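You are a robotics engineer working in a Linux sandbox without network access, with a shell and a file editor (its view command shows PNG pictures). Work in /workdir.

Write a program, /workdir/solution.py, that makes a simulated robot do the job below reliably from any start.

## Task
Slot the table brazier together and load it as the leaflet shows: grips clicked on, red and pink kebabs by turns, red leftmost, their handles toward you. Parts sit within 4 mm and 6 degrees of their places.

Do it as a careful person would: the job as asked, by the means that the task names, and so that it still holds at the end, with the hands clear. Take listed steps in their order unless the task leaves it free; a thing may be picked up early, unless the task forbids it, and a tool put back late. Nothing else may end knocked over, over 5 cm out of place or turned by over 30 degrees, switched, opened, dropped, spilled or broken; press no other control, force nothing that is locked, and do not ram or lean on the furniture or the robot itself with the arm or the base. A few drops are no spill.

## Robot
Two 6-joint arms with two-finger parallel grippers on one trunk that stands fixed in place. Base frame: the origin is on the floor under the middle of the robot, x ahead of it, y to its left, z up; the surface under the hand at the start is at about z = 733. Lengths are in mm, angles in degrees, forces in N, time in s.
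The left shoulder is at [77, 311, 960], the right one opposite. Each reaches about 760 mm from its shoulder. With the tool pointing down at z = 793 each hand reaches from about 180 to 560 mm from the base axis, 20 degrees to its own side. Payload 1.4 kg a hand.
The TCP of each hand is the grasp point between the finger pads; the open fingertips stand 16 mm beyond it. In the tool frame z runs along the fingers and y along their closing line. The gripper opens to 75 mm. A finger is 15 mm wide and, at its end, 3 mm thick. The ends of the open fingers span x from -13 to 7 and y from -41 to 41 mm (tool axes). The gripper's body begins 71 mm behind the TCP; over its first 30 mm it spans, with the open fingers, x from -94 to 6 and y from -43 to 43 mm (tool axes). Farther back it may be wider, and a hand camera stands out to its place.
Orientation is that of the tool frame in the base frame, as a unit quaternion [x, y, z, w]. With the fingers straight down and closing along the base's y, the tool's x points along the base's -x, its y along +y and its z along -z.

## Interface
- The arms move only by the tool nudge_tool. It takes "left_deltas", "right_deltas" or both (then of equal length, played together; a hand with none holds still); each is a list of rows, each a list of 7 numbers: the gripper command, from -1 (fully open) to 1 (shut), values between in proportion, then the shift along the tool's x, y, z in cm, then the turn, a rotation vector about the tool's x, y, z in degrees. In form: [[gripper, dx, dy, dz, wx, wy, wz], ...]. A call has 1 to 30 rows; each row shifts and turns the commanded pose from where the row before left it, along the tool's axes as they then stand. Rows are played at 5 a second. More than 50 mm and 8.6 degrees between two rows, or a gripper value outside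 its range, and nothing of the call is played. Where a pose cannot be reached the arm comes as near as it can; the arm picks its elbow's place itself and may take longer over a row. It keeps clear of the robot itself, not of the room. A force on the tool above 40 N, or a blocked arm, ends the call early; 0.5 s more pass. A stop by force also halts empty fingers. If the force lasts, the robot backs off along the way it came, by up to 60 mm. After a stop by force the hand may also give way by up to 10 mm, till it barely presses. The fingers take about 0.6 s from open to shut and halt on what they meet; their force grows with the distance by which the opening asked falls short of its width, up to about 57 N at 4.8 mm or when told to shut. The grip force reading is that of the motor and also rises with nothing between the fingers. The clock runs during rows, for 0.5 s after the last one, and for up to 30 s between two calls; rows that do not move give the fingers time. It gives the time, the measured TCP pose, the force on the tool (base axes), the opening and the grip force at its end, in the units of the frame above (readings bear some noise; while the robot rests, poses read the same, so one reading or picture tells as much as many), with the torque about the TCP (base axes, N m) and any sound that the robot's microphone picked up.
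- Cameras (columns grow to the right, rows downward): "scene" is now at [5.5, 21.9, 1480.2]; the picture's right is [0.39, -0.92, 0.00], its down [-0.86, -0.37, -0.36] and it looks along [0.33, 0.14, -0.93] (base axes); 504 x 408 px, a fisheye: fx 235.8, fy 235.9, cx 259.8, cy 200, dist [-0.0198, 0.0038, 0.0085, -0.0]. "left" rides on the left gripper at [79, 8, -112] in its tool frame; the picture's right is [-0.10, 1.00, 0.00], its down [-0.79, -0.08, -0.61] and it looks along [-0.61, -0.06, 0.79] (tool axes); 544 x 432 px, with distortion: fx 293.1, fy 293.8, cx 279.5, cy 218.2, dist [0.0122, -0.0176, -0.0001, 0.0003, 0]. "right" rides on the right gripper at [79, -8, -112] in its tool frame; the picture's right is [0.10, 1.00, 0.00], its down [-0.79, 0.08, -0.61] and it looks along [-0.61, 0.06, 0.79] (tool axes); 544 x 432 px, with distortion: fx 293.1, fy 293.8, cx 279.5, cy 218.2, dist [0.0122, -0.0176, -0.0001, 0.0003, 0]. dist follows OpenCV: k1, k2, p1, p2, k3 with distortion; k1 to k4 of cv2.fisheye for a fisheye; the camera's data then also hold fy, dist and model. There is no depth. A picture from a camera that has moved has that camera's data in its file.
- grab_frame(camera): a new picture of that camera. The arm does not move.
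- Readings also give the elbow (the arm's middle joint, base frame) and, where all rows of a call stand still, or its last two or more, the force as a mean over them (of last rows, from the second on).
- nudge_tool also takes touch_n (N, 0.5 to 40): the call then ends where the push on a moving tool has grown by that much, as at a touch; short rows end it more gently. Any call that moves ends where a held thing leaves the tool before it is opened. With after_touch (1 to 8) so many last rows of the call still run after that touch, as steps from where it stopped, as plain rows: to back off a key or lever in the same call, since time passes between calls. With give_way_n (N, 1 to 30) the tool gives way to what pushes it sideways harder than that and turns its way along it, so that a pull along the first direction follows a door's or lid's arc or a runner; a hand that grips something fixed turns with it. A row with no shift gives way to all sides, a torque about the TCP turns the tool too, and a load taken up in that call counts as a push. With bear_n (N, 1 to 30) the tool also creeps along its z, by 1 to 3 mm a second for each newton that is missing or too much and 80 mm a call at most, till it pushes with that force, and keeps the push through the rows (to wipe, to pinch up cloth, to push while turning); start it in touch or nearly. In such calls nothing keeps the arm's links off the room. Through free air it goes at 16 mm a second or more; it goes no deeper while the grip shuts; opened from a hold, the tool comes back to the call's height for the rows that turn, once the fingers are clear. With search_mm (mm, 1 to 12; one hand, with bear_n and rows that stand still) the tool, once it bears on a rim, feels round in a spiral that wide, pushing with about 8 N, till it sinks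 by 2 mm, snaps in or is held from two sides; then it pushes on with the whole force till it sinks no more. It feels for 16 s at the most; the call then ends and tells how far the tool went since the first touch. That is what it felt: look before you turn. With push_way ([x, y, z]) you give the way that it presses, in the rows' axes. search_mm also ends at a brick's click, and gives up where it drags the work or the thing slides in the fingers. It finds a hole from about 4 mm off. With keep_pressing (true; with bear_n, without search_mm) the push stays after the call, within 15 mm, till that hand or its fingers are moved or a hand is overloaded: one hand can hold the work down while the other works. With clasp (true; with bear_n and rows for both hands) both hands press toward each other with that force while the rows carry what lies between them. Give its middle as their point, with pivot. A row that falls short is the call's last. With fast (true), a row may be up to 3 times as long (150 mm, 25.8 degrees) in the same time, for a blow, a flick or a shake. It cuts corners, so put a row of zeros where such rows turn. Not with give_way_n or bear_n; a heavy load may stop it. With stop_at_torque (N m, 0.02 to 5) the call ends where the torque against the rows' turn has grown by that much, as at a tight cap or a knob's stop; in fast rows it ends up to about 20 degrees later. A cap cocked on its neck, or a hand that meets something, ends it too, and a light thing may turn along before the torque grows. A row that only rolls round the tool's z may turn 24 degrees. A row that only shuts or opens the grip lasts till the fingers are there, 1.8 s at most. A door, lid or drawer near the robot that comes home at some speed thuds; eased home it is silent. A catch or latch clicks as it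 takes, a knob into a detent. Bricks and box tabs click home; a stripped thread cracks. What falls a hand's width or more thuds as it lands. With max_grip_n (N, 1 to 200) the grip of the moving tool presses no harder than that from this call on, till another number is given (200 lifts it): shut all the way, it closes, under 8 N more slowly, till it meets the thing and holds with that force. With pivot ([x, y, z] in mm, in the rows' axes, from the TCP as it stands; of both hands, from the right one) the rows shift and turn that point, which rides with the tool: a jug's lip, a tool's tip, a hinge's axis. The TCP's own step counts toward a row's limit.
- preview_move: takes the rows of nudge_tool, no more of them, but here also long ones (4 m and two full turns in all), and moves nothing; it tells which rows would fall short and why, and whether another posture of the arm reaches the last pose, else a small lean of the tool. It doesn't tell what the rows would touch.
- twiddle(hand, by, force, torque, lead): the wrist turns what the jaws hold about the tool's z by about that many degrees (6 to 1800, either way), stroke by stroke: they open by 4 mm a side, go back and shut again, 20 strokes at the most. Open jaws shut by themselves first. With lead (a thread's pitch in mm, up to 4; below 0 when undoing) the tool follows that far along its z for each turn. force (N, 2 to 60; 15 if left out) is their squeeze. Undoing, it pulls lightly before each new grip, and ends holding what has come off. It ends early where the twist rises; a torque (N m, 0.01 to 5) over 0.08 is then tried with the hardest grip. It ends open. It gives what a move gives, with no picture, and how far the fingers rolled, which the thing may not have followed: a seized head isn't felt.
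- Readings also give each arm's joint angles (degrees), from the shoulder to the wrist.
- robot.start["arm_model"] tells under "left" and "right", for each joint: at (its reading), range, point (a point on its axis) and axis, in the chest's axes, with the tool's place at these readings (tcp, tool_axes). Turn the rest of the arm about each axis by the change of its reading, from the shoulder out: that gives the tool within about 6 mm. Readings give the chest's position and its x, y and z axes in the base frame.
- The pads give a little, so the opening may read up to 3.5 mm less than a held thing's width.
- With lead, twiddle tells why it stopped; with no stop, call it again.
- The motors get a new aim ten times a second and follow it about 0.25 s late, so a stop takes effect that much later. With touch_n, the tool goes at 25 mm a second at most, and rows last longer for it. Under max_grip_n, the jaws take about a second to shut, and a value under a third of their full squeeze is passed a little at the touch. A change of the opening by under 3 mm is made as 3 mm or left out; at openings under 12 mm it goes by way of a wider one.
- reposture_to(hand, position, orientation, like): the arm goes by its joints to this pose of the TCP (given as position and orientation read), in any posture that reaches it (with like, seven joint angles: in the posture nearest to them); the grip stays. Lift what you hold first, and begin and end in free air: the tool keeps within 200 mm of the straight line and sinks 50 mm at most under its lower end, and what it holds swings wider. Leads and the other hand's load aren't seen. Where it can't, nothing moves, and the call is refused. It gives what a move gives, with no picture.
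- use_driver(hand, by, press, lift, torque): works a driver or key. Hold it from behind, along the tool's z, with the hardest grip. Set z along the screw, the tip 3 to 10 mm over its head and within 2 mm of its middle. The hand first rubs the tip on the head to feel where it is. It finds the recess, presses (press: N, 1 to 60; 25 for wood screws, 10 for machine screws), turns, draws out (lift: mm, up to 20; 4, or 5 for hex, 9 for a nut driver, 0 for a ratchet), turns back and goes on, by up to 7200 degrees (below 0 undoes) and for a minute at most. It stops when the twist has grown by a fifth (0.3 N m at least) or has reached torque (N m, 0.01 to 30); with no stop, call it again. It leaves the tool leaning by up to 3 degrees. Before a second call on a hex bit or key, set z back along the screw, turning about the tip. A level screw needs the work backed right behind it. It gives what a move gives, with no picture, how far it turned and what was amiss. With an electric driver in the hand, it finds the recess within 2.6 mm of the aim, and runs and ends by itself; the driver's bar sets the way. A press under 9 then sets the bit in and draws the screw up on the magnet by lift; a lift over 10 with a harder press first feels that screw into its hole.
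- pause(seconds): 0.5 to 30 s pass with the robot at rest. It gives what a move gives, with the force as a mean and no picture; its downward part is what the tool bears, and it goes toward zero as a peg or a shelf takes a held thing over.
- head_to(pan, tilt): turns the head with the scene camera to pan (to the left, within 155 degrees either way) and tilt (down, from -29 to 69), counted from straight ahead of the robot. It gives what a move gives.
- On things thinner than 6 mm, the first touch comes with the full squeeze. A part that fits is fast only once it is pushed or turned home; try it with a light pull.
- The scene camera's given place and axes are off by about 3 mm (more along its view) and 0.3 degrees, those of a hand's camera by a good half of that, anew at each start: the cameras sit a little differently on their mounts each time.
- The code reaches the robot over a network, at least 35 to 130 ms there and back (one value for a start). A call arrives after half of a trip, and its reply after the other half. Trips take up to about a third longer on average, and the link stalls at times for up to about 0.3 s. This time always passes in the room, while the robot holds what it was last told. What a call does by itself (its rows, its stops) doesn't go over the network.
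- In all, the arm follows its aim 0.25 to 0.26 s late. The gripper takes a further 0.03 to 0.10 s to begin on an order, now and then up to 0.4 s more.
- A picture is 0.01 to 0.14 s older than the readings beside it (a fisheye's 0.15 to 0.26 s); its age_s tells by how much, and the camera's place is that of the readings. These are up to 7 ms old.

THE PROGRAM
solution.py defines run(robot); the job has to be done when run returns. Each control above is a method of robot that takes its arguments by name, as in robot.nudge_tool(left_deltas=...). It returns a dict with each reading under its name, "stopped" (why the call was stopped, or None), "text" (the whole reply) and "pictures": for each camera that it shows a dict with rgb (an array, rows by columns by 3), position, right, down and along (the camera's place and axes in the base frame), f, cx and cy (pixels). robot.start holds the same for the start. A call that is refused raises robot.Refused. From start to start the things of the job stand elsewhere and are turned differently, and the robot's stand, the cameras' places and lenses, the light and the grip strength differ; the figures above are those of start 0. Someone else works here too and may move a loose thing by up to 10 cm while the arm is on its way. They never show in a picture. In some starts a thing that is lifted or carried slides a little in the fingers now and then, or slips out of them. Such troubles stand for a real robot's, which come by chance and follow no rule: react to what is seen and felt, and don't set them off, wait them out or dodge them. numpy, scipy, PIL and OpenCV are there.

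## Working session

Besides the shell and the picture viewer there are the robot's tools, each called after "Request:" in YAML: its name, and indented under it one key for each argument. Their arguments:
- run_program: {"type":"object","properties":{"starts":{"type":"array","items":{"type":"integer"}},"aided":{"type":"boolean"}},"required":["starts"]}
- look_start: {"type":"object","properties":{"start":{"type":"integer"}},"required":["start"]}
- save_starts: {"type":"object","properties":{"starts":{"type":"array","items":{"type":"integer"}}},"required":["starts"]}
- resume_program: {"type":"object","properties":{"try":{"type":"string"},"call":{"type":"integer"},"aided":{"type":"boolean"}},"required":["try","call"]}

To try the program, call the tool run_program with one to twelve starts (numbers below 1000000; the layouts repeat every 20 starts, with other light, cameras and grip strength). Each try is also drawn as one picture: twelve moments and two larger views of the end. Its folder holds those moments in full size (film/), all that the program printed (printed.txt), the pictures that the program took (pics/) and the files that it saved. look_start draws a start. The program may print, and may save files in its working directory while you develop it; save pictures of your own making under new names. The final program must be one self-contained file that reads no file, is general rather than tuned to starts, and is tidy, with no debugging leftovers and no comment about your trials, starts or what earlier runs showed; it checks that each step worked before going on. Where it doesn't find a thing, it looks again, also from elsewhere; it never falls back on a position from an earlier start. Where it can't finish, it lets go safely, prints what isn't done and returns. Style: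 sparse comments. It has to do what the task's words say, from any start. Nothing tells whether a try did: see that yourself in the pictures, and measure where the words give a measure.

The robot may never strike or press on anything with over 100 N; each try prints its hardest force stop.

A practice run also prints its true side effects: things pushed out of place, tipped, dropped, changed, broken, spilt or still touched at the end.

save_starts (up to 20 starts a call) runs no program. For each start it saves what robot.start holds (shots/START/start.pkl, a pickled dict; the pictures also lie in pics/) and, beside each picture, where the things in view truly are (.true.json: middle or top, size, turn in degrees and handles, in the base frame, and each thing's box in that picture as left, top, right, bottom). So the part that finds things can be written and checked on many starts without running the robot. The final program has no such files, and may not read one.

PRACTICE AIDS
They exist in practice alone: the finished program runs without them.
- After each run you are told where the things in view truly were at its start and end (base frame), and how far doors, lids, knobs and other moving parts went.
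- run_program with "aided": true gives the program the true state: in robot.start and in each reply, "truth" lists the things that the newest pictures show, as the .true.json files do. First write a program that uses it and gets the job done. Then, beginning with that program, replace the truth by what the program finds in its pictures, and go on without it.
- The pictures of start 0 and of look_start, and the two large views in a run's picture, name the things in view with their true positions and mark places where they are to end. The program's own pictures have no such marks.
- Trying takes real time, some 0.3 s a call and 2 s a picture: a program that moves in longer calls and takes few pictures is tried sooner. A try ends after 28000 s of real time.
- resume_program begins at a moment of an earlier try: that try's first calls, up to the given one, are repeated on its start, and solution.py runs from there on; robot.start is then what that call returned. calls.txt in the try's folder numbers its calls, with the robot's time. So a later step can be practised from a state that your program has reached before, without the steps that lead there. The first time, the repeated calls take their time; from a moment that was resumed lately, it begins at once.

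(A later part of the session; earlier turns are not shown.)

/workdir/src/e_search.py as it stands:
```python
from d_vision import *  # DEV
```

```bash
cd /workdir; cat src/c_belief.py src/d_vision.py
```

```text
from b_shapes import *  # DEV


# ---------------------------------------------------------------- belief

CAMERA_PLACE = {"left": (79, 7.7, -112), "right": (79, -7.7, -112)}
ARM_ERRORS = dict(zero=[0.7, 0.7, 0.7, 2.4, 2.4, 3.6], sag=[0.04, 0.08, 0.3, 0.6], stand=[15, 15, 12, 0.5, 1.1, 0.01],
                  play=[0.08, 0.08, 0.08, 0.1, 0.1, 0.1], mount=[1.2, 1.2, 1.9, 0.2, 0.2, 0.2])
SAG = np.array([0.05, 0.03, 0.55, 0.8])
MASS = dict(end_plate=(0.45, (0, 0, 47)), side_plate=(0.45, (0, 0, 37)), grate=(0.45, (0, 0, 3)),
            briquette=(0.07, (0, 0, 0)), red_kebab=(0.08, (-10, 0, 0)), pink_kebab=(0.08, (-10, 0, 0)))


class Belief:
    """Extended Kalman filter over the errors of arms and cameras and the poses of all things."""

    def __init__(self):
        self.x, self.P, self.blocks = np.zeros(0), np.zeros((0, 0)), {}
        self.things, self.joints, self.opening, self.mounts = {}, {}, {}, {}
        self.pressing = dict.fromkeys(HANDS, 0.0)
        self.fence = np.array([-600.0, 700.0])
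        for hand in HANDS:
            for part, sigma in ARM_ERRORS.items():
                self.renew((hand, part), sigma)
            usual = shift(400, 250 * SIDE[hand], 850) @ DOWN
            self.joints[hand] = backward(hand, usual)[0]
            self.constrain(hand, None, usual, [6, 6, 6, 99, 99, 99])
        self.renew(("scene", "mount"), [3, 3, 5, 0.35, 0.35, 0.35])

    def renew(self, key, sigma):
        if key not in self.blocks:
            self.blocks[key] = slice(len(self.x), len(self.x) + len(sigma))
            self.x, self.P = np.pad(self.x, (0, len(sigma))), np.pad(self.P, (0, len(sigma)))
        b = self.blocks[key]
        self.x[b] = self.P[b] = self.P[:, b] = 0
        self.P[b, b] = np.diag(np.square(sigma))

    def value(self, *key):
        return self.x[self.blocks[key]]

    def read(self, hand, tool, opening):
        joints = backward(hand, tool)[0]
        moved = np.abs(joints - self.joints[hand])
        keep = np.exp(-moved / 20 - moved.sum() / 200)
        b = self.blocks[hand, "play"]
        self.x[b] *= keep
        self.P[b] *= keep[:, None]
        self.P[:, b] *= keep
        self.P[b, b] += np.diag((1 - keep ** 2) * np.square(ARM_ERRORS["play"]))
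        self.joints[hand], self.opening[hand] = joints, opening

    def held(self, hand):
        return [name for name, thing in self.things.items() if thing.parent == hand]

    def torques(self, hand, joints, links=True):
        """Torque on the joints from pressing down, from what the hand holds and perhaps from the arm itself, N m."""
        frames = chain(hand, joints)
        origin = [f[..., :3, 3] for f in frames]
        masses = [(1, 1.0, (origin[1] + origin[2]) / 2), (2, 1.2, (origin[2] + origin[3]) / 2),
                  (3, 0.6, origin[4]), (5, 0.7, carry(frames[6], [(-38, 0, -95)])[..., 0, :])] * links
        masses.append((5, -self.pressing[hand] / 9.81, carry(frames[6], [(0, 0, 10)])[..., 0, :]))
        for name in self.held(hand):
            thing = self.things[name]
            mass, point = MASS.get(thing.kind, (0, (0, 0, 0)))
            masses.append((5, mass, carry(frames[6] @ thing.local, [point])[..., 0, :]))
        out = np.zeros_like(joints)
        for k in range(1, 6):
            axis = frames[k][..., :3, "xyz".index(LINKS[k][0])]
            for link, mass, p in masses:
                if link >= k:
                    lever = p - origin[k]
                    out[..., k] += 0.00981 * mass * (lever[..., 0] * axis[..., 1] - lever[..., 1] * axis[..., 0])
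        return out

    def joint_error(self, hand, joints):
        torque = self.torques(hand, joints)[..., 1:5]
        error = np.zeros_like(joints) + self.value(hand, "zero") + self.value(hand, "play")
        error[..., 1:5] += torque * (SAG + self.value(hand, "sag"))
        return error, torque

    def stand(self, hand):
        return shift(*shoulder(hand)) @ from_vector(self.value(hand, "stand")) @ shift(*-shoulder(hand))

    def true_tool(self, hand, joints):
        return self.stand(hand) @ forward(hand, joints + self.joint_error(hand, joints)[0])

    def solve(self, hand, T):
        """Motor angles that put the tool truly at T, and the degrees to spare."""
        true, stretch = backward(hand, inv(self.stand(hand)) @ T)
        joints = true - self.joint_error(hand, true)[0]
        joints = true - self.joint_error(hand, joints)[0]
        limit = np.minimum(joints - LIMITS[0], LIMITS[1] - joints).min(-1)
        return joints, np.minimum(limit, stretch / 2)

    def locate(self, name):
        """Pose of a hand, camera or thing, and how it moves with the state."""
        G = np.zeros((6, len(self.x)))
        if name is None:
            return np.eye(4), G
        if name in HANDS:
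            error, torque = self.joint_error(name, self.joints[name])
            frames = self.stand(name) @ np.array(chain(name, self.joints[name] + error))
            twists = np.column_stack([adjoint(f)[:, 3 + "xyz".index(link[0])] for f, link in zip(frames, LINKS)])
            G[:, self.blocks[name, "zero"]] = G[:, self.blocks[name, "play"]] = twists
            G[:, self.blocks[name, "sag"]] = twists[:, 1:5] * torque
            G[:, self.blocks[name, "stand"]] = adjoint(shift(*frames[0][:3, 3]))
            return frames[6], G
        if name in self.things:
            parent, local, key = self.things[name].parent, self.things[name].local, (name,)
        else:
            parent, local, key = name[0] if name[0] in HANDS else None, self.mounts[name[0]], name
        T, G = self.locate(parent)
        T = T @ local
        G[:, self.blocks[key]] += adjoint(T @ shift(*self.value(*key)[:3]))
        return T @ from_vector(self.value(*key)), G

    def pose(self, name):
        return self.locate(name)[0]

    def shape(self, name):
        if name in HANDS:
            return hand_shape(name, round(4 * self.opening[name]) / 4)
        return SHAPES[self.things[name].kind]

    def named(self, *kinds):
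        return [name for name, thing in self.things.items() if thing.kind in kinds]

    def put(self, name, kind, T, sigma, parent=None):
        """Starts a thing afresh at T (given in the parent's frame), with deviations along its own axes."""
        self.things[name] = SimpleNamespace(kind=kind, parent=parent, local=np.array(T))
        self.renew((name,), sigma)

    def attach(self, name, parent):
        (T, G), (F, H), b = self.locate(name), self.locate(parent), self.blocks[name,]
        A = np.eye(len(self.x))
        A[b] = adjoint(inv(T)) @ (G - H)
        self.P = A @ self.P @ A.T
        self.x[b] = 0
        self.things[name].parent, self.things[name].local = parent, inv(F) @ T

    def loosen(self, name, sigma, axes=None):
        """Allows for a motion of the thing, along its own axes or along those of the pose `axes`."""
        A = np.eye(6) if axes is None else adjoint(inv(self.pose(name)) @ axes)
        b = self.blocks[name,]
        self.P[b, b] += A @ np.diag(np.square(sigma)) @ A.T

    def relative(self, name, other, at=np.eye(4)):
        """Pose of `name` seen from `other`, and its Jacobian along the axes of `at` on `name`."""
        (T, G), (F, H) = self.locate(name), self.locate(other)
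        return inv(F) @ T @ at, adjoint(inv(T @ at)) @ (G - H)

    def spread(self, name, other=None, at=np.eye(4)):
        H = self.relative(name, other, at)[1]
        return np.sqrt(np.maximum(np.diag(H @ self.P @ H.T), 0))

    def constrain(self, name, other, wanted, sigma, at=np.eye(4)):
        """Takes in that frame `at` on the thing stands at `wanted` on the other, within sigma."""
        T, H = self.relative(name, other, at)
        K = self.P @ H.T @ np.linalg.inv(H @ self.P @ H.T + np.diag(np.square(sigma)))
        self.x += K @ to_vector(inv(T) @ wanted)
        self.P -= K @ H @ self.P
        self.P = (self.P + self.P.T) / 2

    def solids(self, names, near=None, reach=0.0):
        """Face planes of the named things' solids, perhaps only of things near some points."""
        parts = []
        for name in names:
            T, s = self.pose(name), self.shape(name)
            if near is None or norm(near - carry(T, [s.middle])).min() < s.radius + reach:
                parts.append((s.planes @ inv(T), s.counts, s.colours, np.full(len(s.counts), name)))
        if not parts:
            return None
        planes, counts, colours, owners = (np.concatenate(column) for column in zip(*parts))
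        return SimpleNamespace(planes=planes, starts=np.cumsum(counts) - counts, counts=counts, colours=colours,
                               owners=owners)
from c_belief import *  # DEV


# ---------------------------------------------------------------- vision

TO_RGB = np.array([[1, 1, 1], [2 / 3, -1 / 3, -1 / 3], [1 / 3, 1 / 3, -2 / 3]])
TO_COLOUR = np.linalg.inv(TO_RGB)
# Brightness, hue and saturation, weighted so that shadows count for little.
METRIC = np.array([[0.8, 0, 0], [0, 4.5, 0.8], [0, -2.25, 1.6]])
TO_FEATURE = (TO_COLOUR @ METRIC).astype(np.float32)


def sample(image, uv):
    flat = np.asarray(uv, np.float32).reshape(-1, 2)
    maps = np.pad(flat, ((0, -len(flat) % 1024), (0, 0))).reshape(-1, 1024, 2)
    out = cv2.remap(image, maps, None, cv2.INTER_LINEAR, borderMode=cv2.BORDER_REPLICATE)
    return out.reshape(-1, *image.shape[2:])[:len(flat)].reshape(uv.shape[:-1] + image.shape[2:])


class View:
    """One picture with its lens."""

    def __init__(self, camera, picture):
        self.camera, self.key = camera, (camera, "mount")
        self.rgb = np.ascontiguousarray(picture["rgb"], np.float32)
        self.log = np.log(self.rgb + 8)
        self.features = self.log @ TO_FEATURE
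        self.size = np.array(self.rgb.shape[1::-1])
        self.focal = np.array([picture["f"], picture.get("fy", picture["f"])], float)
        self.centre = np.array([picture["cx"], picture["cy"]], float)
        self.dist = np.r_[picture.get("dist", []), np.zeros(5)]
        self.fisheye = "fish" in str(picture.get("model"))

    def project(self, X):
        """Pixels of points given in the camera's frame."""
        k = self.dist
        if self.fisheye:
            r = np.maximum(norm(X[..., :2]), 1e-6)
            t = np.minimum(np.arctan2(r, X[..., 2]), 1.5)
            xy = X[..., :2] * (t * (1 + k[0] * t ** 2 + k[1] * t ** 4 + k[2] * t ** 6 + k[3] * t ** 8) / r)[..., None]
        else:
            x, y = np.moveaxis(np.clip(X[..., :2] / np.maximum(X[..., 2:], 1e-3), -50, 50), -1, 0)
            r = np.minimum(x * x + y * y, 2)
            f = 1 + k[0] * r + k[1] * r ** 2 + k[4] * r ** 3
            xy = np.stack([x * f + 2 * k[2] * x * y + k[3] * (r + 2 * x * x),
                           y * f + 2 * k[3] * x * y + k[2] * (r + 2 * y * y)], -1)
        return xy * self.focal + self.centre

    def inside(self, uv, border=5):
        return ((uv > border) & (uv < self.size - 1 - border)).all(-1)


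def cast(belief, camera, eye, points, skip=(), grow=1.5):
    """For rays from the eye through the points: where each enters and leaves each solid (1 is the point)."""
    names = [n for n in list(belief.things) + list(HANDS) if n not in skip]
    S = belief.solids(names)
    pad = np.repeat(np.where(np.isin(S.owners, HANDS), grow, -0.3), S.counts)
    room = (pad - S.planes @ np.r_[eye, 1]).astype(np.float32)
    slope = (points - eye).astype(np.float32) @ S.planes[:, :3].T.astype(np.float32)
    t = room / np.where(np.abs(slope) < 1e-6, np.float32(1e-6), slope)
    enter = np.maximum.reduceat(np.where(slope <= -1e-6, t, np.float32(-1e6)), S.starts, 1)
    leave = np.minimum.reduceat(np.where(slope > -1e-6, t, np.float32(1e6)), S.starts, 1)
    hit = (enter < leave) & (leave > 0)
    if camera in HANDS:
        hit[:, np.flatnonzero(S.owners == camera)[belief.shape(camera).body:]] = False
    return np.where(hit, enter, np.inf), leave, S


def behind_arms(belief, camera, eye, points):
    balls = np.vstack([arm_spheres(hand, belief.pose(hand)) for hand in HANDS if hand != camera]) - eye
    rays = unit(points - eye)
    along = np.clip(rays @ balls.T, 0, norm(points - eye)[:, None])
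    return (norm(along[..., None] * rays[:, None] - balls) < np.resize(ARM_RADII, len(balls))).any(1)


def visible_edges(belief, view, names):
    """Points on the things' edges that the camera should see, with the contrast expected across each."""
    C = belief.pose(view.key)
    eye, rows = C[:3, 3], []
    for k, name in enumerate(names):
        T, s = belief.pose(name), belief.shape(name).samples
        X = carry(T, s[:, :3])
        along, n1, n2 = (s[:, i:i + 3] @ T[:3, :3].T for i in (3, 6, 9))
        ray, scale = unit(eye - X), view.focal[0] / norm(eye - X)
        f1, f2 = (n1 * ray).sum(1), (n2 * ray).sum(1)
        crease = (f1 > 0) & (f2 > 0)
        keep = np.where(crease, np.minimum(f1 * s[:, 12], f2 * s[:, 13]) * scale > 3, np.maximum(f1, f2) > 0)
        keep &= view.inside(view.project(carry(inv(C), X))) & (np.abs((along * ray).sum(1)) < 0.97)
        rows.append(np.c_[s, X, along, n1 + n2, scale, crease, np.full(len(s), k)][keep])
    rows = np.vstack(rows)
    if not len(rows):
        return None
    X, owner = rows[:, 17:20], rows[:, 28].astype(int)
    enter, leave, S = cast(belief, view.camera, eye, X)
    depth = norm(X - eye)[:, None]
    own = S.owners == np.array(names)[owner][:, None]
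    ahead = (enter - 1) * depth < -1.0
    blocking = ahead & ~(own & (((1 - leave) * depth < 1) & ((leave - enter) * depth < 8)
                                | np.isin(S.owners, HANDS)))
    behind = np.where(ahead | (own & ((enter - 1) * depth < 5)), np.inf, enter)
    to_table = (TABLE - eye[2]) / np.minimum(X[:, 2] - eye[2], -1e-6)
    foot = eye + (X - eye) * to_table[:, None]
    ground = np.where((np.abs(foot[:, 0] - 530) < 320) & (np.abs(foot[:, 1]) < 650), WOOD, ANY)
    backdrop = np.where(behind.min(1) < to_table, S.colours[behind.argmin(1)], ground)
    colour = rows[:, 15].astype(int)
    contrast = (COLOURS[backdrop] - COLOURS[colour]) @ METRIC
    contrast[(rows[:, 27] > 0) | (backdrop == ANY) | (colour == ANY) | (norm(contrast) < 0.4)] = 0
    keep = ~blocking.any(1) & ~behind_arms(belief, view.camera, eye, X)
    if not keep.any():
        return None
    rows, X, owner = rows[keep], X[keep], owner[keep]
    uv = view.project(carry(inv(C), X))
    tangent = view.project(carry(inv(C), X + rows[:, 20:23])) - uv
    across = unit(tangent)[:, ::-1] * (1, -1)
    across *= np.where(((view.project(carry(inv(C), X + rows[:, 23:26])) - uv) * across).sum(1) < 0, -1, 1)[:, None]
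    pixels = norm(tangent) * rows[:, 14]
    line = np.unique(owner * 10000 + rows[:, 16], return_inverse=True)[1]
    length = np.bincount(line, pixels)[line]
    count = pixels / length * np.minimum(length / 10, np.sqrt(length / 10))
    return SimpleNamespace(names=names, owner=owner, local=rows[:, :3], across=across, contrast=contrast[keep],
                           count=count, sigma=np.hypot(0.4, rows[:, 16] % 1 * 10 * rows[:, 26]), line=rows[:, 16], uv=uv)


def linearise(belief, view, E, basis):
    """Pixels of the edge points, and their derivatives along the columns of a basis of the state."""
    C, camera = belief.locate(view.key)
    uv, D = np.zeros((len(E.owner), 2)), np.zeros((len(E.owner), 2, basis.shape[1]))
    for k, name in enumerate(E.names):
        mine = E.owner == k
        if mine.any():
            T, G = belief.locate(name)
            X = carry(inv(C) @ T, E.local[mine])
            twist = adjoint(inv(C)) @ (G - camera) @ basis
            uv[mine] = view.project(X)
            lens = np.stack([view.project(X + 0.1 * e) - uv[mine] for e in np.eye(3)], -1) * 10
            D[mine] = lens @ (twist[:3] + DEG * np.cross(twist[3:].T, X[:, None]).transpose(0, 2, 1))
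    return uv, D


def rough_matches(view, E, uv, D):
    """Annealed random search for steps that lay the edges on the picture's; the best few that differ."""
    rng = np.random.default_rng(0)
    _, reach, axes = np.linalg.svd(D.reshape(-1, D.shape[2]) / np.sqrt(len(uv)), full_matrices=False)
    if reach[0] < 1.0:
        return np.zeros((1, D.shape[2]))
    axes, reach = axes[reach > 0.5][:8], reach[reach > 0.5][:8]
    weight = E.count * np.where(norm(E.contrast) > 0, 1, 0.6)
    pick = np.searchsorted(np.cumsum(weight), (np.arange(200) + 0.5) * weight.sum() / 200)
    pick, times = np.unique(pick, return_counts=True)
    weight = times / 200 * min(weight.sum(), 40) * 1.5
    move = (D[pick] @ axes.T).astype(np.float32).reshape(-1, len(axes))
    signed, way = norm(E.contrast[pick]) > 0, (unit(E.contrast[pick]) / 0.35).astype(np.float32)
    scale = float(np.clip(reach[0] / 3, 1.3, 7))
    z = rng.normal(size=(int(np.clip(60 * np.prod(1 + reach / scale), 400, 9000)), len(axes))) * 1.25
    z[0] = 0
    while True:
        soft = cv2.GaussianBlur(view.features, (0, 0), scale * 0.55)
        at = uv[pick].astype(np.float32) + (z.astype(np.float32) @ move.T).reshape(len(z), -1, 2)
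        off = (E.across[pick] * scale).astype(np.float32)
        step = sample(soft, at + off) - sample(soft, at - off)
        fit = np.tanh(np.where(signed, np.einsum("pnc,nc->pn", step, way),
                               np.sqrt(np.einsum("pnc,pnc->pn", step, step)) / 0.35))
        z = z[np.argsort(0.35 * (z ** 2).sum(1) - fit @ weight)]
        best = []
        while len(z) and len(best) < 30:
            best.append(z[0])
            z = z[norm((z - z[0]) * reach) > (2.0 if scale == 1 else 0.8 * scale)]
        if scale == 1:
            return np.array(best[:4]) @ axes
        scale = max(scale / 1.45, 1)
        z = np.repeat(best, 8 + 120 // np.arange(2, len(best) + 2), 0)
        z = np.vstack([best, z + rng.normal(size=z.shape) * np.minimum(scale / reach / 2, 0.6)])


def find_peaks(view, E, uv):
    """Offsets and strengths of the picture's edges across each model edge."""
    t = np.arange(-6, 6.01, 0.5)
    along = E.across[:, ::-1] * (1, -1)
    at = uv[:, None] + t[:, None] * E.across[:, None]
    profile = sum(sample(view.rgb, at + s * along[:, None]) for s in (-1.5, -0.5, 0.5, 1.5)) / 4
    slope = (profile[:, 3:] - profile[:, :-3]) / (profile.mean(1, keepdims=True) + 12) @ TO_FEATURE
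    signed = (norm(E.contrast) > 0)[:, None]
    r = np.where(signed, (slope * unit(E.contrast)[:, None]).sum(2), norm(slope))
    a, b, c = r[:, :-2], r[:, 1:-1], r[:, 2:]
    offset = t[1:-4] + 0.75 + 0.25 * (a - c) / np.minimum(a - 2 * b + c, -1e-6)
    strength = np.clip((b - np.where(signed, 0.04, 0.07)) / np.maximum(0.15, 0.7 * b.max(1, keepdims=True)), 0, 1)
    peak = (b > a) & (b >= c)
    return np.where(peak, offset, 99), np.where(peak, strength, 0)


def refine(belief, view, E, start, basis, z):
    """Robust least squares from one rough match."""
    for widths in ((1.8, 1.5, 1.3), (1.3, 1.1, 1.0), (1.0, 0.9, 0.9)):
        belief.x = start + basis @ z
        if widths[0] > 1.5:
            E = visible_edges(belief, view, E.names) or E
        uv, D = linearise(belief, view, E, basis)
        J = np.einsum("nk,nkr->nr", E.across, D)
        offset, strength = find_peaks(view, E, uv)
        origin, index = z, np.arange(len(uv))
        for width in widths:
            miss = offset - (J @ (z - origin))[:, None]
            match = strength / (1 + (miss / (width * E.sigma[:, None] / 0.6)) ** 2) ** 2
            best = match.argmax(1)
            weight = match[index, best] * E.count / E.sigma ** 2
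            information = np.eye(len(z)) + (J.T * weight) @ J
            z = np.linalg.solve(information, (J.T * weight) @ (offset[index, best] + J @ origin))
    agree = (np.minimum(2 * strength, 1) * (np.abs(miss) < 2 * E.sigma[:, None])).max(1)
    share = E.count * np.where(norm(E.contrast) > 0, 1, 0.5)
    close = (agree + match[index, best]) @ share / share.sum() / 2
    return SimpleNamespace(z=z, spread=np.linalg.inv(information), seen=E.count.sum(), close=close,
                           quality=agree @ share / share.sum())


def fit(belief, view, names, least=0.55):
    """Lays the things' edges on the picture and updates the belief if they agree."""
    E = visible_edges(belief, view, names)
    if E is None or E.count.sum() < 3:
        return SimpleNamespace(ok=False, seen=0.0, quality=0.0, step=0.0)
    H = np.vstack([belief.relative(name, view.key)[1] for name in names])
    variance, axes = np.linalg.eigh(H @ belief.P @ H.T)
    basis = belief.P @ H.T @ (axes[:, variance > 1e-6] / np.sqrt(variance[variance > 1e-6]))
    start, seen = belief.x.copy(), E.count.sum()
    modes = [refine(belief, view, E, start, basis, z) for z in rough_matches(view, E, *linearise(belief, view, E, basis))]
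    score = np.array([min(10 + 1.5 * seen, 70) * m.close * min(m.seen / seen, 1) ** 0.3 - m.z @ m.z / 2 for m in modes])
    best, odds = modes[score.argmax()], np.exp(score - score.max())
    best.step = norm(best.z)
    best.ok = best.quality > least and best.step < 6.5
    belief.x = start + basis @ best.z * best.ok
    if best.ok:
        doubt = sum(p * np.outer(m.z - best.z, m.z - best.z) for p, m in zip(odds / odds.sum(), modes))
        belief.P -= basis @ (np.eye(len(best.z)) - best.spread - doubt) @ basis.T
    return best


def track(belief, view, name, slack=None):
    """Fits a thing where it is believed to be and, if that agrees badly, with more freedom."""
    before = belief.x.copy(), belief.P.copy()
    tight = fit(belief, view, [name])
    if slack is None or tight.seen < 8 or tight.quality > 0.78:
        return tight
    after = belief.x, belief.P
    belief.x, belief.P = before
    belief.loosen(name, *slack)
    loose = fit(belief, view, [name])
    if loose.ok and loose.quality > tight.quality + 0.1 and loose.seen > 0.6 * tight.seen:
        return loose
    belief.x, belief.P = after
    return tight
```

```bash
cd /workdir; cat src/f_motion.py src/g_looking.py
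```

```text
from e_search import *  # DEV


# ---------------------------------------------------------------- motion

class Setback(Exception):
    """A step did not work out; the job looks again and retries."""


PARKED = {hand: np.array([42.0 * SIDE[hand], -25, 28, 80, 0, 0]) for hand in HANDS}
JOINT_FRICTION = np.array([0.03, 0.24, 0.08, 0.22, 0.24, 0.26])
JOINT_GIVE = np.array([0.17, 0.17, 0.17, 4.0, 4.0, 4.0])
DECK = np.array([152.0, 412.0, 895.0])


def inside(shape, points, reach=60.0):
    """Distance of points from a shape, both in its frame; exact only below `reach`."""
    flat = points.reshape(-1, 3).astype(np.float32)
    out = np.full(len(flat), reach, np.float32)
    near = np.flatnonzero(((flat > shape.corners.min(0) - reach) & (flat < shape.corners.max(0) + reach)).all(1))
    if len(near):
        planes, ends, flat = shape.planes.astype(np.float32), np.cumsum(shape.counts), flat[near].T
        heights = [(planes[a:b, :3] @ flat + planes[a:b, 3:]).max(0) for a, b in zip(ends - shape.counts, ends)]
        out[near] = np.minimum(np.min(heights, 0), reach)
    return out.reshape(points.shape[:-1])


def distance_to(belief, names, points, reach=60.0):
    flat = points.reshape(-1, 3).astype(np.float32)
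    low, high, out = flat.min(0), flat.max(0), np.full(len(flat), reach, np.float32)
    for name in names:
        T, s = belief.pose(name), belief.shape(name)
        middle = carry(T, [s.middle])[0]
        if norm(middle - np.clip(middle, low, high)) < s.radius + reach:
            T = inv(T).astype(np.float32)
            out = np.minimum(out, inside(s, flat @ T[:3, :3].T + T[:3, 3], reach))
    return out.reshape(points.shape[:-1])


def clearance(belief, hand, tools, opening=None, ignore=(), loads=None, reach=40.0, sink=0.0):
    """Least distance of the hand, its arm and what it holds from everything else, for each tool pose."""
    if loads is None:
        loads = {name: belief.relative(name, hand)[0] for name in belief.held(hand)}
    shape = hand_shape(hand, round(belief.opening[hand] if opening is None else opening))
    skin = np.vstack([shape.skin] + [carry(T, belief.shape(name).skin) for name, T in loads.items()])
    points = carry(tools, skin)
    names = [n for n in list(belief.things) + [OTHER[hand]] if n not in ignore and n not in loads]
    sparse, own = points[..., ::5, :], arm_spheres(hand, tools)
    x, y, z = np.moveaxis(sparse, -1, 0)
    gaps = [distance_to(belief, names, points, reach), points[..., 2] - TABLE + sink * (skin[:, 2] > -20),
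            np.hypot(x + 10, y) - 90, np.maximum(np.maximum(x - DECK[0], np.abs(y) - DECK[1]), z - DECK[2]),
            y - belief.fence[0], belief.fence[1] - y, own[..., 1] - ARM_RADII - belief.fence[0],
            distance_to(belief, names, own, reach + 55) - ARM_RADII, own[..., 2] - ARM_RADII - TABLE]
    if reach < 20:
        theirs = np.vstack([carry(belief.pose(name), belief.shape(name).skin) for name in names])
        theirs = theirs[norm(theirs[:, None] - tools[..., :3, 3].reshape(-1, 3)[::7]).min(1) < 200]
        gaps += [inside(shape, carry(inv(tools), theirs), reach)] * (len(theirs) > 0)
    if OTHER[hand] not in ignore:
        other = arm_spheres(OTHER[hand], belief.pose(OTHER[hand]))
        gaps += [(norm(sparse[..., None, :] - other) - ARM_RADII).min(-1),
                 (norm(own[..., None, :] - other) - ARM_RADII - ARM_RADII[:, None]).min(-1)]
    return np.min([g.min(-1) for g in gaps], 0)


def effort(hand, a, b):
    """Roughly the seconds that a move between two sets of joint angles takes."""
    A, B = forward(hand, a), forward(hand, b)
    return np.maximum(norm(A[..., :3, 3] - B[..., :3, 3]) / 200, norm(a - b) / 45)


def plan_path(belief, hand, goal, margin=22.0):
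    """Motor angles from here to the goal by a lazy roadmap search, or None."""
    start = belief.joints[hand]
    ends = belief.true_tool(hand, np.array([start, goal]))
    room = clearance(belief, hand, ends)

    def free(joints):
        tools = belief.true_tool(hand, joints)
        away = norm(tools[:, None, :3, 3] - ends[:, :3, 3])
        needed = np.minimum(margin, (room - 2.5 + 0.12 * away).min(1))
        return clearance(belief, hand, tools, reach=margin + 5) >= needed

    def joined(a, b):
        path = np.linspace(a, b, int(effort(hand, a, b) * 12) + 3)[1:-1]
        return free(path[::3]).all() and free(path).all()

    if joined(start, goal):
        return [goal]
    rng = np.random.default_rng(1)
    for count in (60, 250):
        share = np.r_[np.zeros(4), np.ones(4), np.clip(rng.uniform(-0.2, 1.2, count), 0, 1)]
        offsets = np.c_[rng.normal(-20, 50, count), rng.normal(0, 50, count), rng.uniform(0, 220, count)]
        offsets = np.vstack([np.outer([30, 60, 100, 150] * 2, UP), offsets])
        tilts = np.vstack([np.zeros((8, 6)), np.c_[np.zeros((count, 3)), rng.normal(0, count / 15 + 8, (count, 3))]])
        tools = shift(*offsets.T) @ belief.true_tool(hand, start + share[:, None] * (goal - start)) @ from_vector(tilts)
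        nodes, spare = belief.solve(hand, tools)
        nodes = nodes[spare > 2]
        nodes = np.vstack([start, goal, nodes[free(nodes)] if len(nodes) else nodes])
        cost = effort(hand, nodes[:, None], nodes[None]) + 0.3
        cost[0, 1] = cost[1, 0] = np.inf
        checked = set()
        while len(checked) < 150:
            length, before = dijkstra(np.where(np.isfinite(cost), cost, 0), indices=1, return_predecessors=True)
            if not np.isfinite(length[0]):
                break
            route = [0]
            while route[-1] != 1:
                route.append(before[route[-1]])
            for i, j in zip(route, route[1:]):
                if (i, j) not in checked:
                    checked.add((i, j))
                    if not joined(nodes[i], nodes[j]):
                        cost[i, j] = cost[j, i] = np.inf
                        break
            else:
                return list(nodes[route[1:]])
    return None


class Rig:
    """The robot's arms and cameras, tied to the belief."""

    def __init__(self, robot):
        self.robot, self.belief, self.heard = robot, Belief(), ""
        self.tool, self.lens, self.aim, self.command, self.drag, self.trim, self.asked = ({} for _ in range(7))
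        self.take(robot.start)
        for camera, picture in robot.start["pictures"].items():
            self.mount(camera, picture)
        for hand in HANDS:
            self.aim[hand] = self.command[hand] = self.belief.joints[hand]
            self.drag[hand], self.trim[hand], self.asked[hand] = np.zeros(6), np.zeros(6), 75.0

    def take(self, reply):
        self.reply = reply
        self.heard += str(reply.get("heard") or "")
        for hand in HANDS:
            T = shift(*reply[hand + "_position"])
            T[:3, :3] = Rotation.from_quat(reply[hand + "_orientation"]).as_matrix()
            self.tool[hand] = T
            self.belief.read(hand, T, reply[hand + "_grip_width"])
        return reply

    def mount(self, camera, picture):
        C = frame(picture["right"], picture["down"], picture["along"], picture["position"])
        C[:3, :3] = Rotation.from_matrix(C[:3, :3]).as_matrix()
        if camera in HANDS:
            C = inv(self.tool[camera]) @ C
            if norm(C[:3, 3] - CAMERA_PLACE[camera]) < 4:
                C[:3, 3] = CAMERA_PLACE[camera]
        self.belief.mounts[camera], self.lens[camera] = C, View(camera, picture)

    def picture(self, camera):
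        picture = self.robot.grab_frame(camera=camera)["pictures"][camera]
        if camera not in HANDS:
            self.mount(camera, picture)
        return View(camera, picture)

    def play(self, hand, commands, **options):
        """Sends the steps between commanded motor angles as rows. Returns why the move was stopped, or None."""
        far, angle = gap(forward(hand, commands[:-1]), forward(hand, commands[1:]))
        counts = np.maximum(far / 47, angle / 8).astype(int) + 1
        pieces = [np.linspace(a, b, n, False) for a, b, n in zip(commands, commands[1:], counts)]
        poses = forward(hand, np.vstack(pieces + [commands[-1]]))
        steps = to_vector(inv(poses[:-1]) @ poses[1:]) * (0.1, 0.1, 0.1, 1, 1, 1)
        rows = np.c_[np.full(len(steps), 1 - self.asked[hand] / 37.5), steps].tolist()
        for k in range(0, len(rows), 30):
            reply = self.take(self.robot.nudge_tool(**{hand + "_deltas": rows[k:k + 30]}, **options))
            if reply["stopped"]:
                self.aim[hand] = self.belief.joints[hand]
                self.command[hand] = self.aim[hand] + self.lead(hand, self.aim[hand]) + self.drag[hand]
                return reply["stopped"]
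        return None

    def lead(self, hand, joints):
        """What the command needs beyond the motor angles to bear the load."""
        return self.trim[hand] - JOINT_GIVE * self.belief.torques(hand, joints, links=False)

    def follow(self, hand, path, speed=220.0, contact=False, **options):
        """Moves through motor angles, leading each joint by its friction. In contact the lag is kept."""
        knots = [self.aim[hand]] + list(path)
        dense = np.vstack([np.linspace(a, b, 30)[k > 0:] for k, (a, b) in enumerate(zip(knots, knots[1:]))])
        tools = forward(hand, dense)
        far, angle = gap(tools[:-1], tools[1:])
        rows = np.r_[0, np.cumsum(np.maximum(far / (speed / 5), angle / min(7.0, speed / 15)) + 1e-6)]
        steps = np.ones(int(rows[-1]) + 1)
        if len(steps) > 2:
            steps = np.r_[0.5, steps, 0.4]
        marks = np.r_[0, np.cumsum(steps), steps.sum()] * rows[-1] / steps.sum()
        joints = np.column_stack([np.interp(marks, rows, column) for column in dense.T])
        drags = [self.drag[hand]]
        for step in np.diff(joints, axis=0):
            drags.append(np.clip(drags[-1] + 4 * step, -JOINT_FRICTION, JOINT_FRICTION))
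        commands = joints + drags + self.lead(hand, joints)
        commands[0] = self.command[hand]
        commands[1:] = np.clip(commands[1:], *LIMITS)
        self.aim[hand], self.drag[hand], self.command[hand] = joints[-1], drags[-1], commands[-1]
        stopped = self.play(hand, commands, **options)
        if not contact and not stopped:
            miss = 0.75 * (self.aim[hand] - self.belief.joints[hand])
            self.aim[hand] = self.aim[hand] - miss
            if self.belief.held(hand):
                self.trim[hand] = self.trim[hand] + miss
            else:
                self.command[hand] = self.command[hand] - miss
        return stopped

    def relax(self, hand):
        """Ends all pushing and bearing, so that the hand stays put when it lets go."""
        self.aim[hand], self.trim[hand], self.drag[hand] = self.belief.joints[hand], np.zeros(6), np.zeros(6)
        self.play(hand, np.linspace(self.command[hand], self.aim[hand], 4))
        self.command[hand] = self.aim[hand]

    def lag(self, hand):
        """How far the tool stands from where it was sent."""
        return self.tool[hand][:3, 3] - forward(hand, self.aim[hand])[:3, 3]

    def settle(self, hand, T, within=1.2, tries=3):
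        """Takes out what the soft joints leave between the tool and T."""
        for _ in range(tries):
            A = self.belief.pose(hand)
            if max(norm((A - T)[:3, 3] * (1, 1, 0.5)), 2 * gap(A, T)[1]) < within:
                break
            if self.follow(hand, [self.belief.solve(hand, T)[0]], 60):
                raise Setback("the hand met something")

    def travel(self, hand, goal, margin=22.0):
        """Free move around everything, to motor angles."""
        if norm(goal - self.belief.joints[hand]) < 0.3:
            return
        path = plan_path(self.belief, hand, goal, margin)
        if path is None:
            raise Setback("no way there")
        if self.follow(hand, path, 150 if self.belief.held(hand) else 220):
            raise Setback("the move was stopped")
        if gap(self.tool[hand], forward(hand, goal))[0] > 20:
            raise Setback("the arm fell short")

    def go(self, hand, T, margin=22.0):
        goal, spare = self.belief.solve(hand, T)
        if spare < 0:
            raise Setback("out of reach")
        self.travel(hand, goal, margin)

    def park(self, hand):
        if norm(PARKED[hand] - self.belief.joints[hand]) > 4:
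            self.travel(hand, PARKED[hand])

    def glide(self, hand, T, speed=80.0, within=None, **options):
        """Straight move. Returns why it was stopped, or None."""
        A = self.belief.true_tool(hand, self.aim[hand])
        step = to_vector(inv(A) @ T)
        shares = np.linspace(0, 1, int(norm(step[:3]) / 15 + norm(step[3:]) / 6) + 2)[1:]
        path, spare = self.belief.solve(hand, A @ from_vector(shares[:, None] * step))
        if spare.min() < -1.5:
            raise Setback("out of reach")
        stopped = self.follow(hand, path, speed, **options)
        if within and not stopped:
            self.settle(hand, T, within)
        return stopped

    def jaws(self, hand, opening, force=200):
        self.asked[hand] = float(np.clip(opening, 0, 75))
        self.play(hand, np.zeros((2, 6)), max_grip_n=force)
        return self.belief.opening[hand]
from f_motion import *  # DEV


# ---------------------------------------------------------------- looking

LANDMARKS = ("base", "grate", "briquette", "end_plate", "side_plate", "grip", "tray", "red_kebab", "pink_kebab")


def centre(belief, name):
    return carry(belief.pose(name), [belief.shape(name).middle])[0]


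def viewpoints(belief, hand, targets, distances, rng, count=500):
    """Random tool poses from which the hand's camera sees one of the points past the fingers."""
    targets = np.atleast_2d(targets)
    targets = targets[rng.integers(len(targets), size=count)]
    way = targets - shoulder(hand)
    joints = np.zeros((count, 6))
    joints[:, 0] = np.arctan2(way[:, 1], way[:, 0]) / DEG
    joints[:, 3:] = rng.uniform((25, -45, -105), (105, 45, 105), (count, 3))
    tools = forward(hand, joints)
    rays = unit(np.c_[rng.uniform(-0.38, -0.1, count), rng.uniform(-0.2, 0.2, count), np.ones(count)])
    seen = CAMERA_PLACE[hand] + rays * rng.uniform(*distances, (count, 1))
    tools[:, :3, 3] = targets - np.einsum("nij,nj->ni", tools[:, :3, :3], seen)
    joints, spare = belief.solve(hand, tools)
    return joints[spare > 6]


def doubt_after(belief, view, names, H, root):
    """Log volume of the uncertainty of H x that a picture of these things would leave."""
    information = np.eye(root.shape[1])
    E = visible_edges(belief, view, names)
    if E is not None:
        J = np.einsum("nk,nkr->nr", E.across, linearise(belief, view, E, root)[1])
        information += (J.T * E.count * np.where(norm(E.contrast) > 0, 0.5, 0.15) / E.sigma ** 2) @ J
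    A = H @ root
    return np.linalg.slogdet(A @ np.linalg.solve(information, A.T) + 0.04 * np.eye(len(H)))[1] / 2


class Watcher(Rig):
    """Keeps the belief true to the pictures."""

    def __init__(self, robot):
        super().__init__(robot)
        self.rng = np.random.default_rng(0)

    def slack(self, name):
        """How a thing may have moved unnoticed: in the fingers, in its seat or on the table."""
        parent = self.belief.things[name].parent
        if parent in HANDS:
            return [4, 0.5, 4, 1.5, 8, 1.5], self.belief.pose(parent)
        return ([2, 2, 3, 2, 2, 2] if parent else [6, 6, 0.3, 0.3, 0.3, 4]), shift(*centre(self.belief, name))

    def observe(self, camera, focus=(), extra=3):
        """Takes a picture and fits the things in focus and a few others. Returns the fits by name."""
        B, view = self.belief, self.picture(camera)
        if camera in HANDS and not B.held(camera) and B.spread(view.key, camera)[1] > 0.12:
            fit(B, view, [camera])
        names = B.named(*LANDMARKS)
        E = visible_edges(B, view, names)
        weight = np.zeros(len(names)) if E is None else np.bincount(
            E.owner, E.count * np.where(norm(E.contrast) > 0, 1, 0.3), len(names))
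        others = [names[k] for k in np.argsort(-weight) if weight[k] > 6 and names[k] not in focus]
        anchors = [name for name in others if B.things[name].parent not in HANDS]
        if anchors and B.spread(view.key, anchors[0])[3:].max() > 1.0:
            fit(B, view, anchors[:6])
        fits = {name: track(B, view, name) for name in others[:extra]}
        fits.update({name: track(B, view, name, self.slack(name)) for name in focus})
        return fits

    def aim_camera(self, hand, targets, names, H, distances=(230, 330), margin=35.0, tries=14):
        """Takes the hand to where a picture of the named things tells most about H x."""
        B = self.belief
        joints = viewpoints(B, hand, targets, distances, self.rng)[:90]
        if len(joints):
            joints = joints[clearance(B, hand, B.true_tool(hand, joints), reach=margin + 5) >= margin][:tries]
        variance, axes = np.linalg.eigh(B.P)
        root, here, costs = axes * np.sqrt(np.maximum(variance, 0)), B.joints[hand], []
        for candidate in joints:
            B.joints[hand] = candidate
            costs.append(doubt_after(B, self.lens[hand], names, H, root) + 0.25 * effort(hand, here, candidate))
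        B.joints[hand] = here
        for k in np.argsort(costs)[:3]:
            if plan_path(B, hand, joints[k], 0.75 * margin) is not None:
                self.travel(hand, joints[k], 0.75 * margin)
                return True
        return False

    def calibrate(self, hand, views=6):
        """Learns how the arm's readings err, from views of the things on its side of the table."""
        B = self.belief
        names = B.named(*LANDMARKS)
        targets = [centre(B, n) for n in names if (centre(B, n)[1] - 30) * SIDE[hand] > -120]
        H = np.vstack([np.eye(len(B.x))[B.blocks[hand, part]] / np.c_[ARM_ERRORS[part]] * 6
                       for part in ("zero", "sag", "stand")])
        for k in range(views):
            wary = B.spread(hand)[3:].max() > 1.0
            if self.aim_camera(hand, targets, names, H, (330, 400) if wary else (230, 340), 80 if wary else 45):
                self.observe(hand, extra=6)
        self.park(hand)
```

```bash
cd /workdir; cat src/h_grasps.py src/i_handling.py
```

```text
from g_looking import *  # DEV


# ---------------------------------------------------------------- grasps

X_AXIS, Y_AXIS = np.eye(3)[:2]
GRASP = np.dtype([("pose", float, (4, 4)), ("held", float, (4, 4)), ("cost", float), ("give", float), ("push", float),
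                  ("lift", float), ("width", float), ("opening", float), ("force", float), ("style", "U5")])
TIP_GAP = 1.5


def span(limit, step):
    return np.arange(-limit, limit + 1, step)


def pinches(points, closing, leans, bite, width, opening, give=0.0, cost=0.0, force=200, style="flat"):
    """Tool poses on a thing. The fingertips reach `bite` past a point, or up to `give` less where the table is in
    the way, and lean from the thing's upright about the closing line."""
    rows = []
    for (k, point), y, lean in itertools.product(enumerate(points), (closing, -closing), leans):
        T = frame(np.cross(UP, y), y, -UP, point) @ turn("y", lean) @ shift(z=bite - 16)
        rows.append((T, T, cost + 0.5 * (k > 0), give, 0, 40, width, opening, force, style))
    return rows


def ledge_pinches():
    """Pinches on the ledge of a fallen end plate. Taken askew, the plate turns square to the pads as it lifts."""
    rows = []
    for face, sign, skew, lean in itertools.product((1, -1), (1, -1), span(60, 5), span(45, 15)):
        y, z = sign * UP, -face * Y_AXIS
        square = frame(np.cross(y, z), y, z, (0, face * 9.5, LEDGE - 2))
        T = square @ turn("x", skew) @ turn("y", lean)
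        width = 4 * np.cos(skew * DEG) + 12.5 * abs(np.sin(skew * DEG))
        opening = 2 * round(max(width + 9, 19) / 2)
        tips = np.array(list(itertools.product((-5.5, 6.5), (-opening / 2 - 3, opening / 2 + 3), (16,))))
        depth = ((face * carry(T, tips)[:, 1]).min() - 2) / -(face * T[1, 2])
        push = (opening - width) / 2 * abs(np.tan(skew * DEG)) + 2
        held = square @ turn("y", lean) @ shift(z=-10 - abs(skew) / 10)
        cost = 2 + (skew / 18) ** 2 + (lean / 40) ** 2
        rows.append((T @ shift(z=depth), held, cost, 0, push, 75, 4, opening, 200, "ledge"))
    return rows


GRASPS = dict(
    base=pinches([(x, y, 14) for x in (0, 60, -60) for y in (101, -101)], Y_AXIS, span(20, 10), 3, 3, 22)
    + pinches([(x, 0, 14) for x in (148.5, -148.5)], X_AXIS, span(20, 10), 3, 3, 22),
    end_plate=pinches([(0, 0, 96), (35, 0, 80), (-35, 0, 80)], Y_AXIS, span(50, 10), 8, 3, 24) + ledge_pinches(),
    side_plate=pinches([(0, 0, 55), (38, 0, 55), (-38, 0, 55)], Y_AXIS, span(54, 9), 10, 3, 22),
    grate=pinches([(0, 0, 19)], X_AXIS, span(32, 8), 8, 6, 28),
    briquette=pinches([(0, 0, 0), (22, 0, 0), (-22, 0, 0)], Y_AXIS, span(60, 10), 3, 36, 62, force=20, style="edge"),
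    grip=pinches([(0, 0, 16)], Y_AXIS, span(40, 10), 8, 13, 34)
    + pinches([(0, 0, 11)], X_AXIS, span(127.5, 7.5), 7, 60, 75, give=7, cost=1),
    red_kebab=pinches([(-112, 0, 0), (-135, 0, 0)], Y_AXIS, span(48, 8), 5, 15, 32))
GRASPS["pink_kebab"] = GRASPS["red_kebab"]


@functools.lru_cache
def sound_grasps(kind):
    choices = np.array(GRASPS[kind], GRASP).view(np.recarray)
    return choices[[inside(SHAPES[kind], carry(g.pose, hand_shape("left", g.opening).skin)).min() > 0.2 for g in choices]]


def grasps(kind):
    """The grasps in which the open hand keeps clear of the thing itself."""
    return sound_grasps(kind).copy()


def lowest(hand, tools, openings):
    """Height over the table of the open hand's lowest corner."""
    out = np.zeros(len(tools))
    for size in set(openings):
        out[openings == size] = carry(tools[openings == size], hand_shape(hand, size).corners)[..., 2].min(-1)
    return out - TABLE


def grasps_at(hand, kind, T):
    """The grasps that the table leaves on a thing at T."""
    choices = grasps(kind)
    tools = T @ choices.pose
    back = np.maximum(TIP_GAP - lowest(hand, tools, choices.opening), 0) / np.maximum(-tools[:, 2, 2], 1e-3)
    choices.cost += np.where((back <= choices.give) & (tools[:, 2, 2] < -0.3), 0.2 * back, np.inf)
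    choices.pose, choices.held = (poses @ shift(z=-np.minimum(back, choices.give)) for poses in (choices.pose, choices.held))
    return choices


def headroom(belief, name, T, tools):
    """The lift that brings the fingertips clear of the thing's top."""
    return carry(T, belief.shape(name).corners)[:, 2].max() - carry(tools, [(0, 0, 16)])[..., 0, 2] + 15


def awkwardness(belief, hand, tools, lifted):
    """Cost of working with the tool in these poses; infinite out of reach."""
    spare = np.minimum(belief.solve(hand, tools)[1], belief.solve(hand, lifted)[1])
    tilt = np.arccos(np.clip(-tools[..., 2, 2], -1, 1)) / DEG
    return np.where(spare > 2.5, (tilt / 40) ** 2 + 8 / np.maximum(spare, 1), np.inf)


def rate(belief, hand, name, T, choices, rise=0.0, least=2.0):
    """Cost of each grasp while the thing is at T; infinite where it cannot be done."""
    tools = T @ choices.pose
    lifted = shift(z=np.maximum(headroom(belief, name, T, tools), np.maximum(choices.lift, rise))) @ tools
    cost = awkwardness(belief, hand, tools @ shift(z=choices.push), lifted @ shift(z=choices.push))
    possible = np.isfinite(cost + choices.cost) & (lowest(hand, tools, choices.opening) > 0)
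    cost[~possible] = np.inf
    for size in set(choices.opening[possible]):
        k = np.flatnonzero((choices.opening == size) & possible)
        room = clearance(belief, hand, np.array([tools[k], lifted[k]]), size, (name, OTHER[hand]), {}, 12, 12).min(0)
        cost[k] += np.where(room > least, 0.2 * (12 - room), np.inf)
    return cost


def taking_costs(giver, opening, local, choices, costs):
    """Adds to the costs of the other hand's grasps for nearness to a hand that holds the thing at `local`."""
    costs = np.array(costs)
    for size in set(choices.opening[np.isfinite(costs)]):
        k = np.flatnonzero((choices.opening == size) & np.isfinite(costs))
        tools = local @ choices.pose[k] @ shift(z=[[0], [-25], [-50]])
        points = carry(tools, hand_shape(OTHER[giver], size).skin)
        apart = inside(hand_shape(giver, opening), points).min((0, 2))
        costs[k] += np.where(apart > 6, 20 / np.maximum(apart, 1), np.inf)
    return costs
from h_grasps import *  # DEV


# ---------------------------------------------------------------- handling

def note(*words):  # DEV
    pass  # DEV


class Lost(Setback):
    """A thing is not where it was believed to be."""

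    def __init__(self, name):
        super().__init__(f"lost sight of the {name}")
        self.name = name


class Handler(Watcher):
    """Picks things up, passes them from hand to hand and puts them down."""

    def __init__(self, robot):
        super().__init__(robot)
        self.grasp = {}

    def confirm(self, name, *cameras):
        """Makes sure by the first camera that shows it well that the thing is where it is believed to be."""
        for camera in cameras:
            found = self.observe(camera, [name])[name]
            if found.ok and found.seen > 5:
                return
        raise Lost(name)

    def close_on(self, hand, name, g):
        B = self.belief
        width = self.jaws(hand, 0, g.force)
        note("closed", width, to_vector(B.relative(name, hand, g.pose)[0]))  # DEV
        if not max(g.width - 6, 1) < width < g.width + (13 if g.style == "ledge" else 4):
            self.jaws(hand, g.opening)
            return False
        B.attach(name, hand)
        self.grasp[hand] = g
        if g.style == "ledge":
            B.put(name, "end_plate", inv(g.held), [0.01] * 6, hand)
            B.loosen(name, [3, 0.5, 2.5, 3, 4, 1], B.pose(hand))
        else:
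            B.loosen(name, [0.7, 4, 0.7, 4, 1, 4], B.pose(hand))
            B.constrain(name, hand, np.eye(4), [99, 0.3, 99, 0.4 if g.style == "flat" else 3, 99, 0.6], g.pose)
        return True

    def let_go(self, hand, name, parent=None):
        self.belief.attach(name, parent)
        self.relax(hand)
        self.jaws(hand, self.grasp[hand].opening)

    def seize(self, hand, name, g):
        """Looks at the thing from above, goes down and shuts the fingers on it."""
        B = self.belief

        def over(height):
            return shift(z=height) @ B.pose(name) @ g.pose

        high = headroom(B, name, B.pose(name), over(0))
        self.park(OTHER[hand])
        self.jaws(hand, g.opening)
        for _ in range(3):
            self.go(hand, over(high))
            self.confirm(name, hand)
            if gap(B.pose(hand), over(high))[0] < 8:
                break
        self.settle(hand, over(high), 2)
        self.glide(hand, over(min(12, high / 2)), 70, within=1.5)
        self.glide(hand, over(0) @ shift(z=g.push), 40, contact=True)
        note("at grasp", self.lag(hand))  # DEV
        if not self.close_on(hand, name, g):
            self.glide(hand, shift(z=high) @ B.pose(hand))
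            raise Setback(f"missed the {name}")

    def pick(self, hand, name, g):
        B = self.belief
        self.seize(hand, name, g)
        T = B.pose(hand)
        if self.glide(hand, shift(z=max(headroom(B, name, B.pose(name), T), g.lift)) @ T, 50):
            raise Setback(f"the {name} did not come along")
        self.confirm(name, hand, "scene")
        note("in hand", B.opening[hand], to_vector(B.relative(name, hand, g.held)[0]))  # DEV

    def meeting(self, giver, name, choices, costs):
        """A pose in the air at which the other hand can take the thing, and its grasp there."""
        B, taker = self.belief, OTHER[giver]
        local = B.relative(name, giver)[0]
        costs = taking_costs(giver, self.grasp[giver].opening, local, choices, costs)
        usable = [k for k in np.argsort(costs)[:24] if np.isfinite(costs[k])]
        joints = self.rng.uniform((-70, 0, 0, -20, -70, -110), (10, 0, 0, 100, 70, 110), (1500, 6))
        tools = forward(giver, joints * (SIDE[giver], 1, 1, 1, 1, 1))
        tools[:, :3, 3] = self.rng.uniform((320, -90, 920), (470, 130, 1030), (len(tools), 3))
        spare = B.solve(giver, tools @ shift(z=-40))[1]
        spare = np.minimum(spare, B.solve(giver, tools)[1])
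        tools, spare = tools[spare > 8], spare[spare > 8]
        taking = tools[:, None] @ local @ choices.pose[usable]
        spare = np.minimum(spare[:, None], np.minimum(B.solve(taker, taking)[1], B.solve(taker, taking @ shift(z=-55))[1]))
        cost = np.where(spare > 8, 40 / spare, np.inf) + costs[usable]
        cost += 1.5 * (tools[:, None, 2, 2] + taking[..., 2, 2])
        before = dict(B.joints)
        try:
            for i, k in zip(*np.unravel_index(np.argsort(cost, None)[:80], cost.shape)):
                g = choices[usable[k]]
                B.joints[giver] = B.solve(giver, tools[i])[0]
                both = np.array([taking[i, k], taking[i, k] @ shift(z=-55)])
                if (np.isfinite(cost[i, k]) and clearance(B, giver, tools[i], ignore=[taker]) > 25
                        and clearance(B, taker, both, g.opening, [name, giver]).min() > 25
                        and clearance(B, taker, both, g.opening, [name]).min() > 6):
                    return tools[i], g
        finally:
            B.joints.update(before)
        raise Setback(f"no way to pass the {name} over")

    def hand_over(self, giver, name, choices, costs):
        B, taker = self.belief, OTHER[giver]
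        T, g = self.meeting(giver, name, choices, costs)

        def before(distance):
            return B.pose(name) @ g.pose @ shift(z=-distance)

        self.park(taker)
        self.go(giver, T)
        self.confirm(name, giver, "scene")
        self.jaws(taker, g.opening)
        self.go(taker, before(55))
        self.confirm(name, taker, giver)
        self.glide(taker, before(42), 60, within=2)
        self.observe(taker, [name])
        self.settle(taker, before(42), 2)
        self.glide(taker, before(0), 50, contact=True)
        note("taking", self.lag(taker))  # DEV
        if not self.close_on(taker, name, g):
            self.glide(taker, B.pose(taker) @ shift(z=-55))
            raise Setback(f"missed the {name}")
        self.follow(taker, [B.joints[taker]], contact=True)
        self.relax(giver)
        self.jaws(giver, self.grasp[giver].opening)
        self.glide(giver, B.pose(giver) @ shift(z=-40))
        self.park(giver)
        self.confirm(name, taker, "scene")
        return g

    def press(self, hand):
        """Pushes straight down, harder and harder, till a snap has been heard."""
        for force in (6, 12, 18, 24, 29, 33):
            if "snap" in self.heard or self.bear(hand, force):
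                break
        if self.belief.pressing[hand]:
            self.bear(hand, 0.0)
        return "snap" in self.heard

    def bear(self, hand, force):
        self.belief.pressing[hand] = force
        note("press", force, to_vector(self.belief.pose(hand)), self.lag(hand), self.reply[hand + "_wrist_force"])  # DEV
        return self.follow(hand, [self.aim[hand]], contact=True)

    def misfit(self, name, place):
        return to_vector(inv(place.pose) @ self.belief.relative(name, "base")[0])

    def put(self, hand, name, place):
        """Lowers the held thing into its place and lets go."""
        B, helper, stage = self.belief, OTHER[hand], place.stage
        focus = [name, "base"]

        def over(height):
            return shift(z=height) @ B.pose("base") @ place.pose @ inv(B.relative(name, hand)[0])

        def sink(height):
            self.glide(hand, over(height), 40, contact=True)
            note("down", height, self.misfit(name, place), self.lag(hand))  # DEV
            return self.misfit(name, place)[2] < max(height, stage.snap) + 4.5

        self.park(helper)
        self.go(hand, over(stage.rise))
        self.observe(hand, focus)
        self.settle(hand, over(stage.rise), 3)
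        cameras = [hand]
        B.loosen(name, [0.7, 0.2, 0.7, 0.2, 0.7, 0.2], B.pose(hand))
        mouth = carry(B.pose("base") @ place.pose, [(0, 0, stage.entry)])
        if self.aim_camera(helper, mouth, focus, B.relative(name, "base")[1], (190, 320), 45):
            cameras.insert(0, helper)
        for attempt in range(4):
            self.glide(hand, over(stage.entry + 8), 60, within=2)
            note("blind", self.misfit(name, place))  # DEV
            for camera in cameras:
                self.observe(camera, focus)
            note("mouth", self.misfit(name, place), B.spread(name, "base"))  # DEV
            self.settle(hand, over(stage.entry + 8))
            self.heard = ""
            if stage.entry > 10 and not sink(stage.entry - 10):
                continue
            if stage.play[1] > 2:
                self.glide(hand, over(8), 50, within=1)
            if sink(-3) and (not stage.snap or self.press(hand)):
                break
        else:
            self.glide(hand, over(stage.rise))
            raise Setback(f"the {name} does not go in")
        self.let_go(hand, name, "base")
        B.loosen(name, [1, 1, 2, 2, 2, 1])
        B.constrain(name, "base", place.pose, stage.play)
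        self.glide(hand, shift(z=max(headroom(B, name, B.pose(name), B.pose(hand)) + 10, stage.rise / 2)) @ B.pose(hand), 70)
        self.confirm(name, *cameras, "scene")
        note("placed", self.misfit(name, place))  # DEV
```

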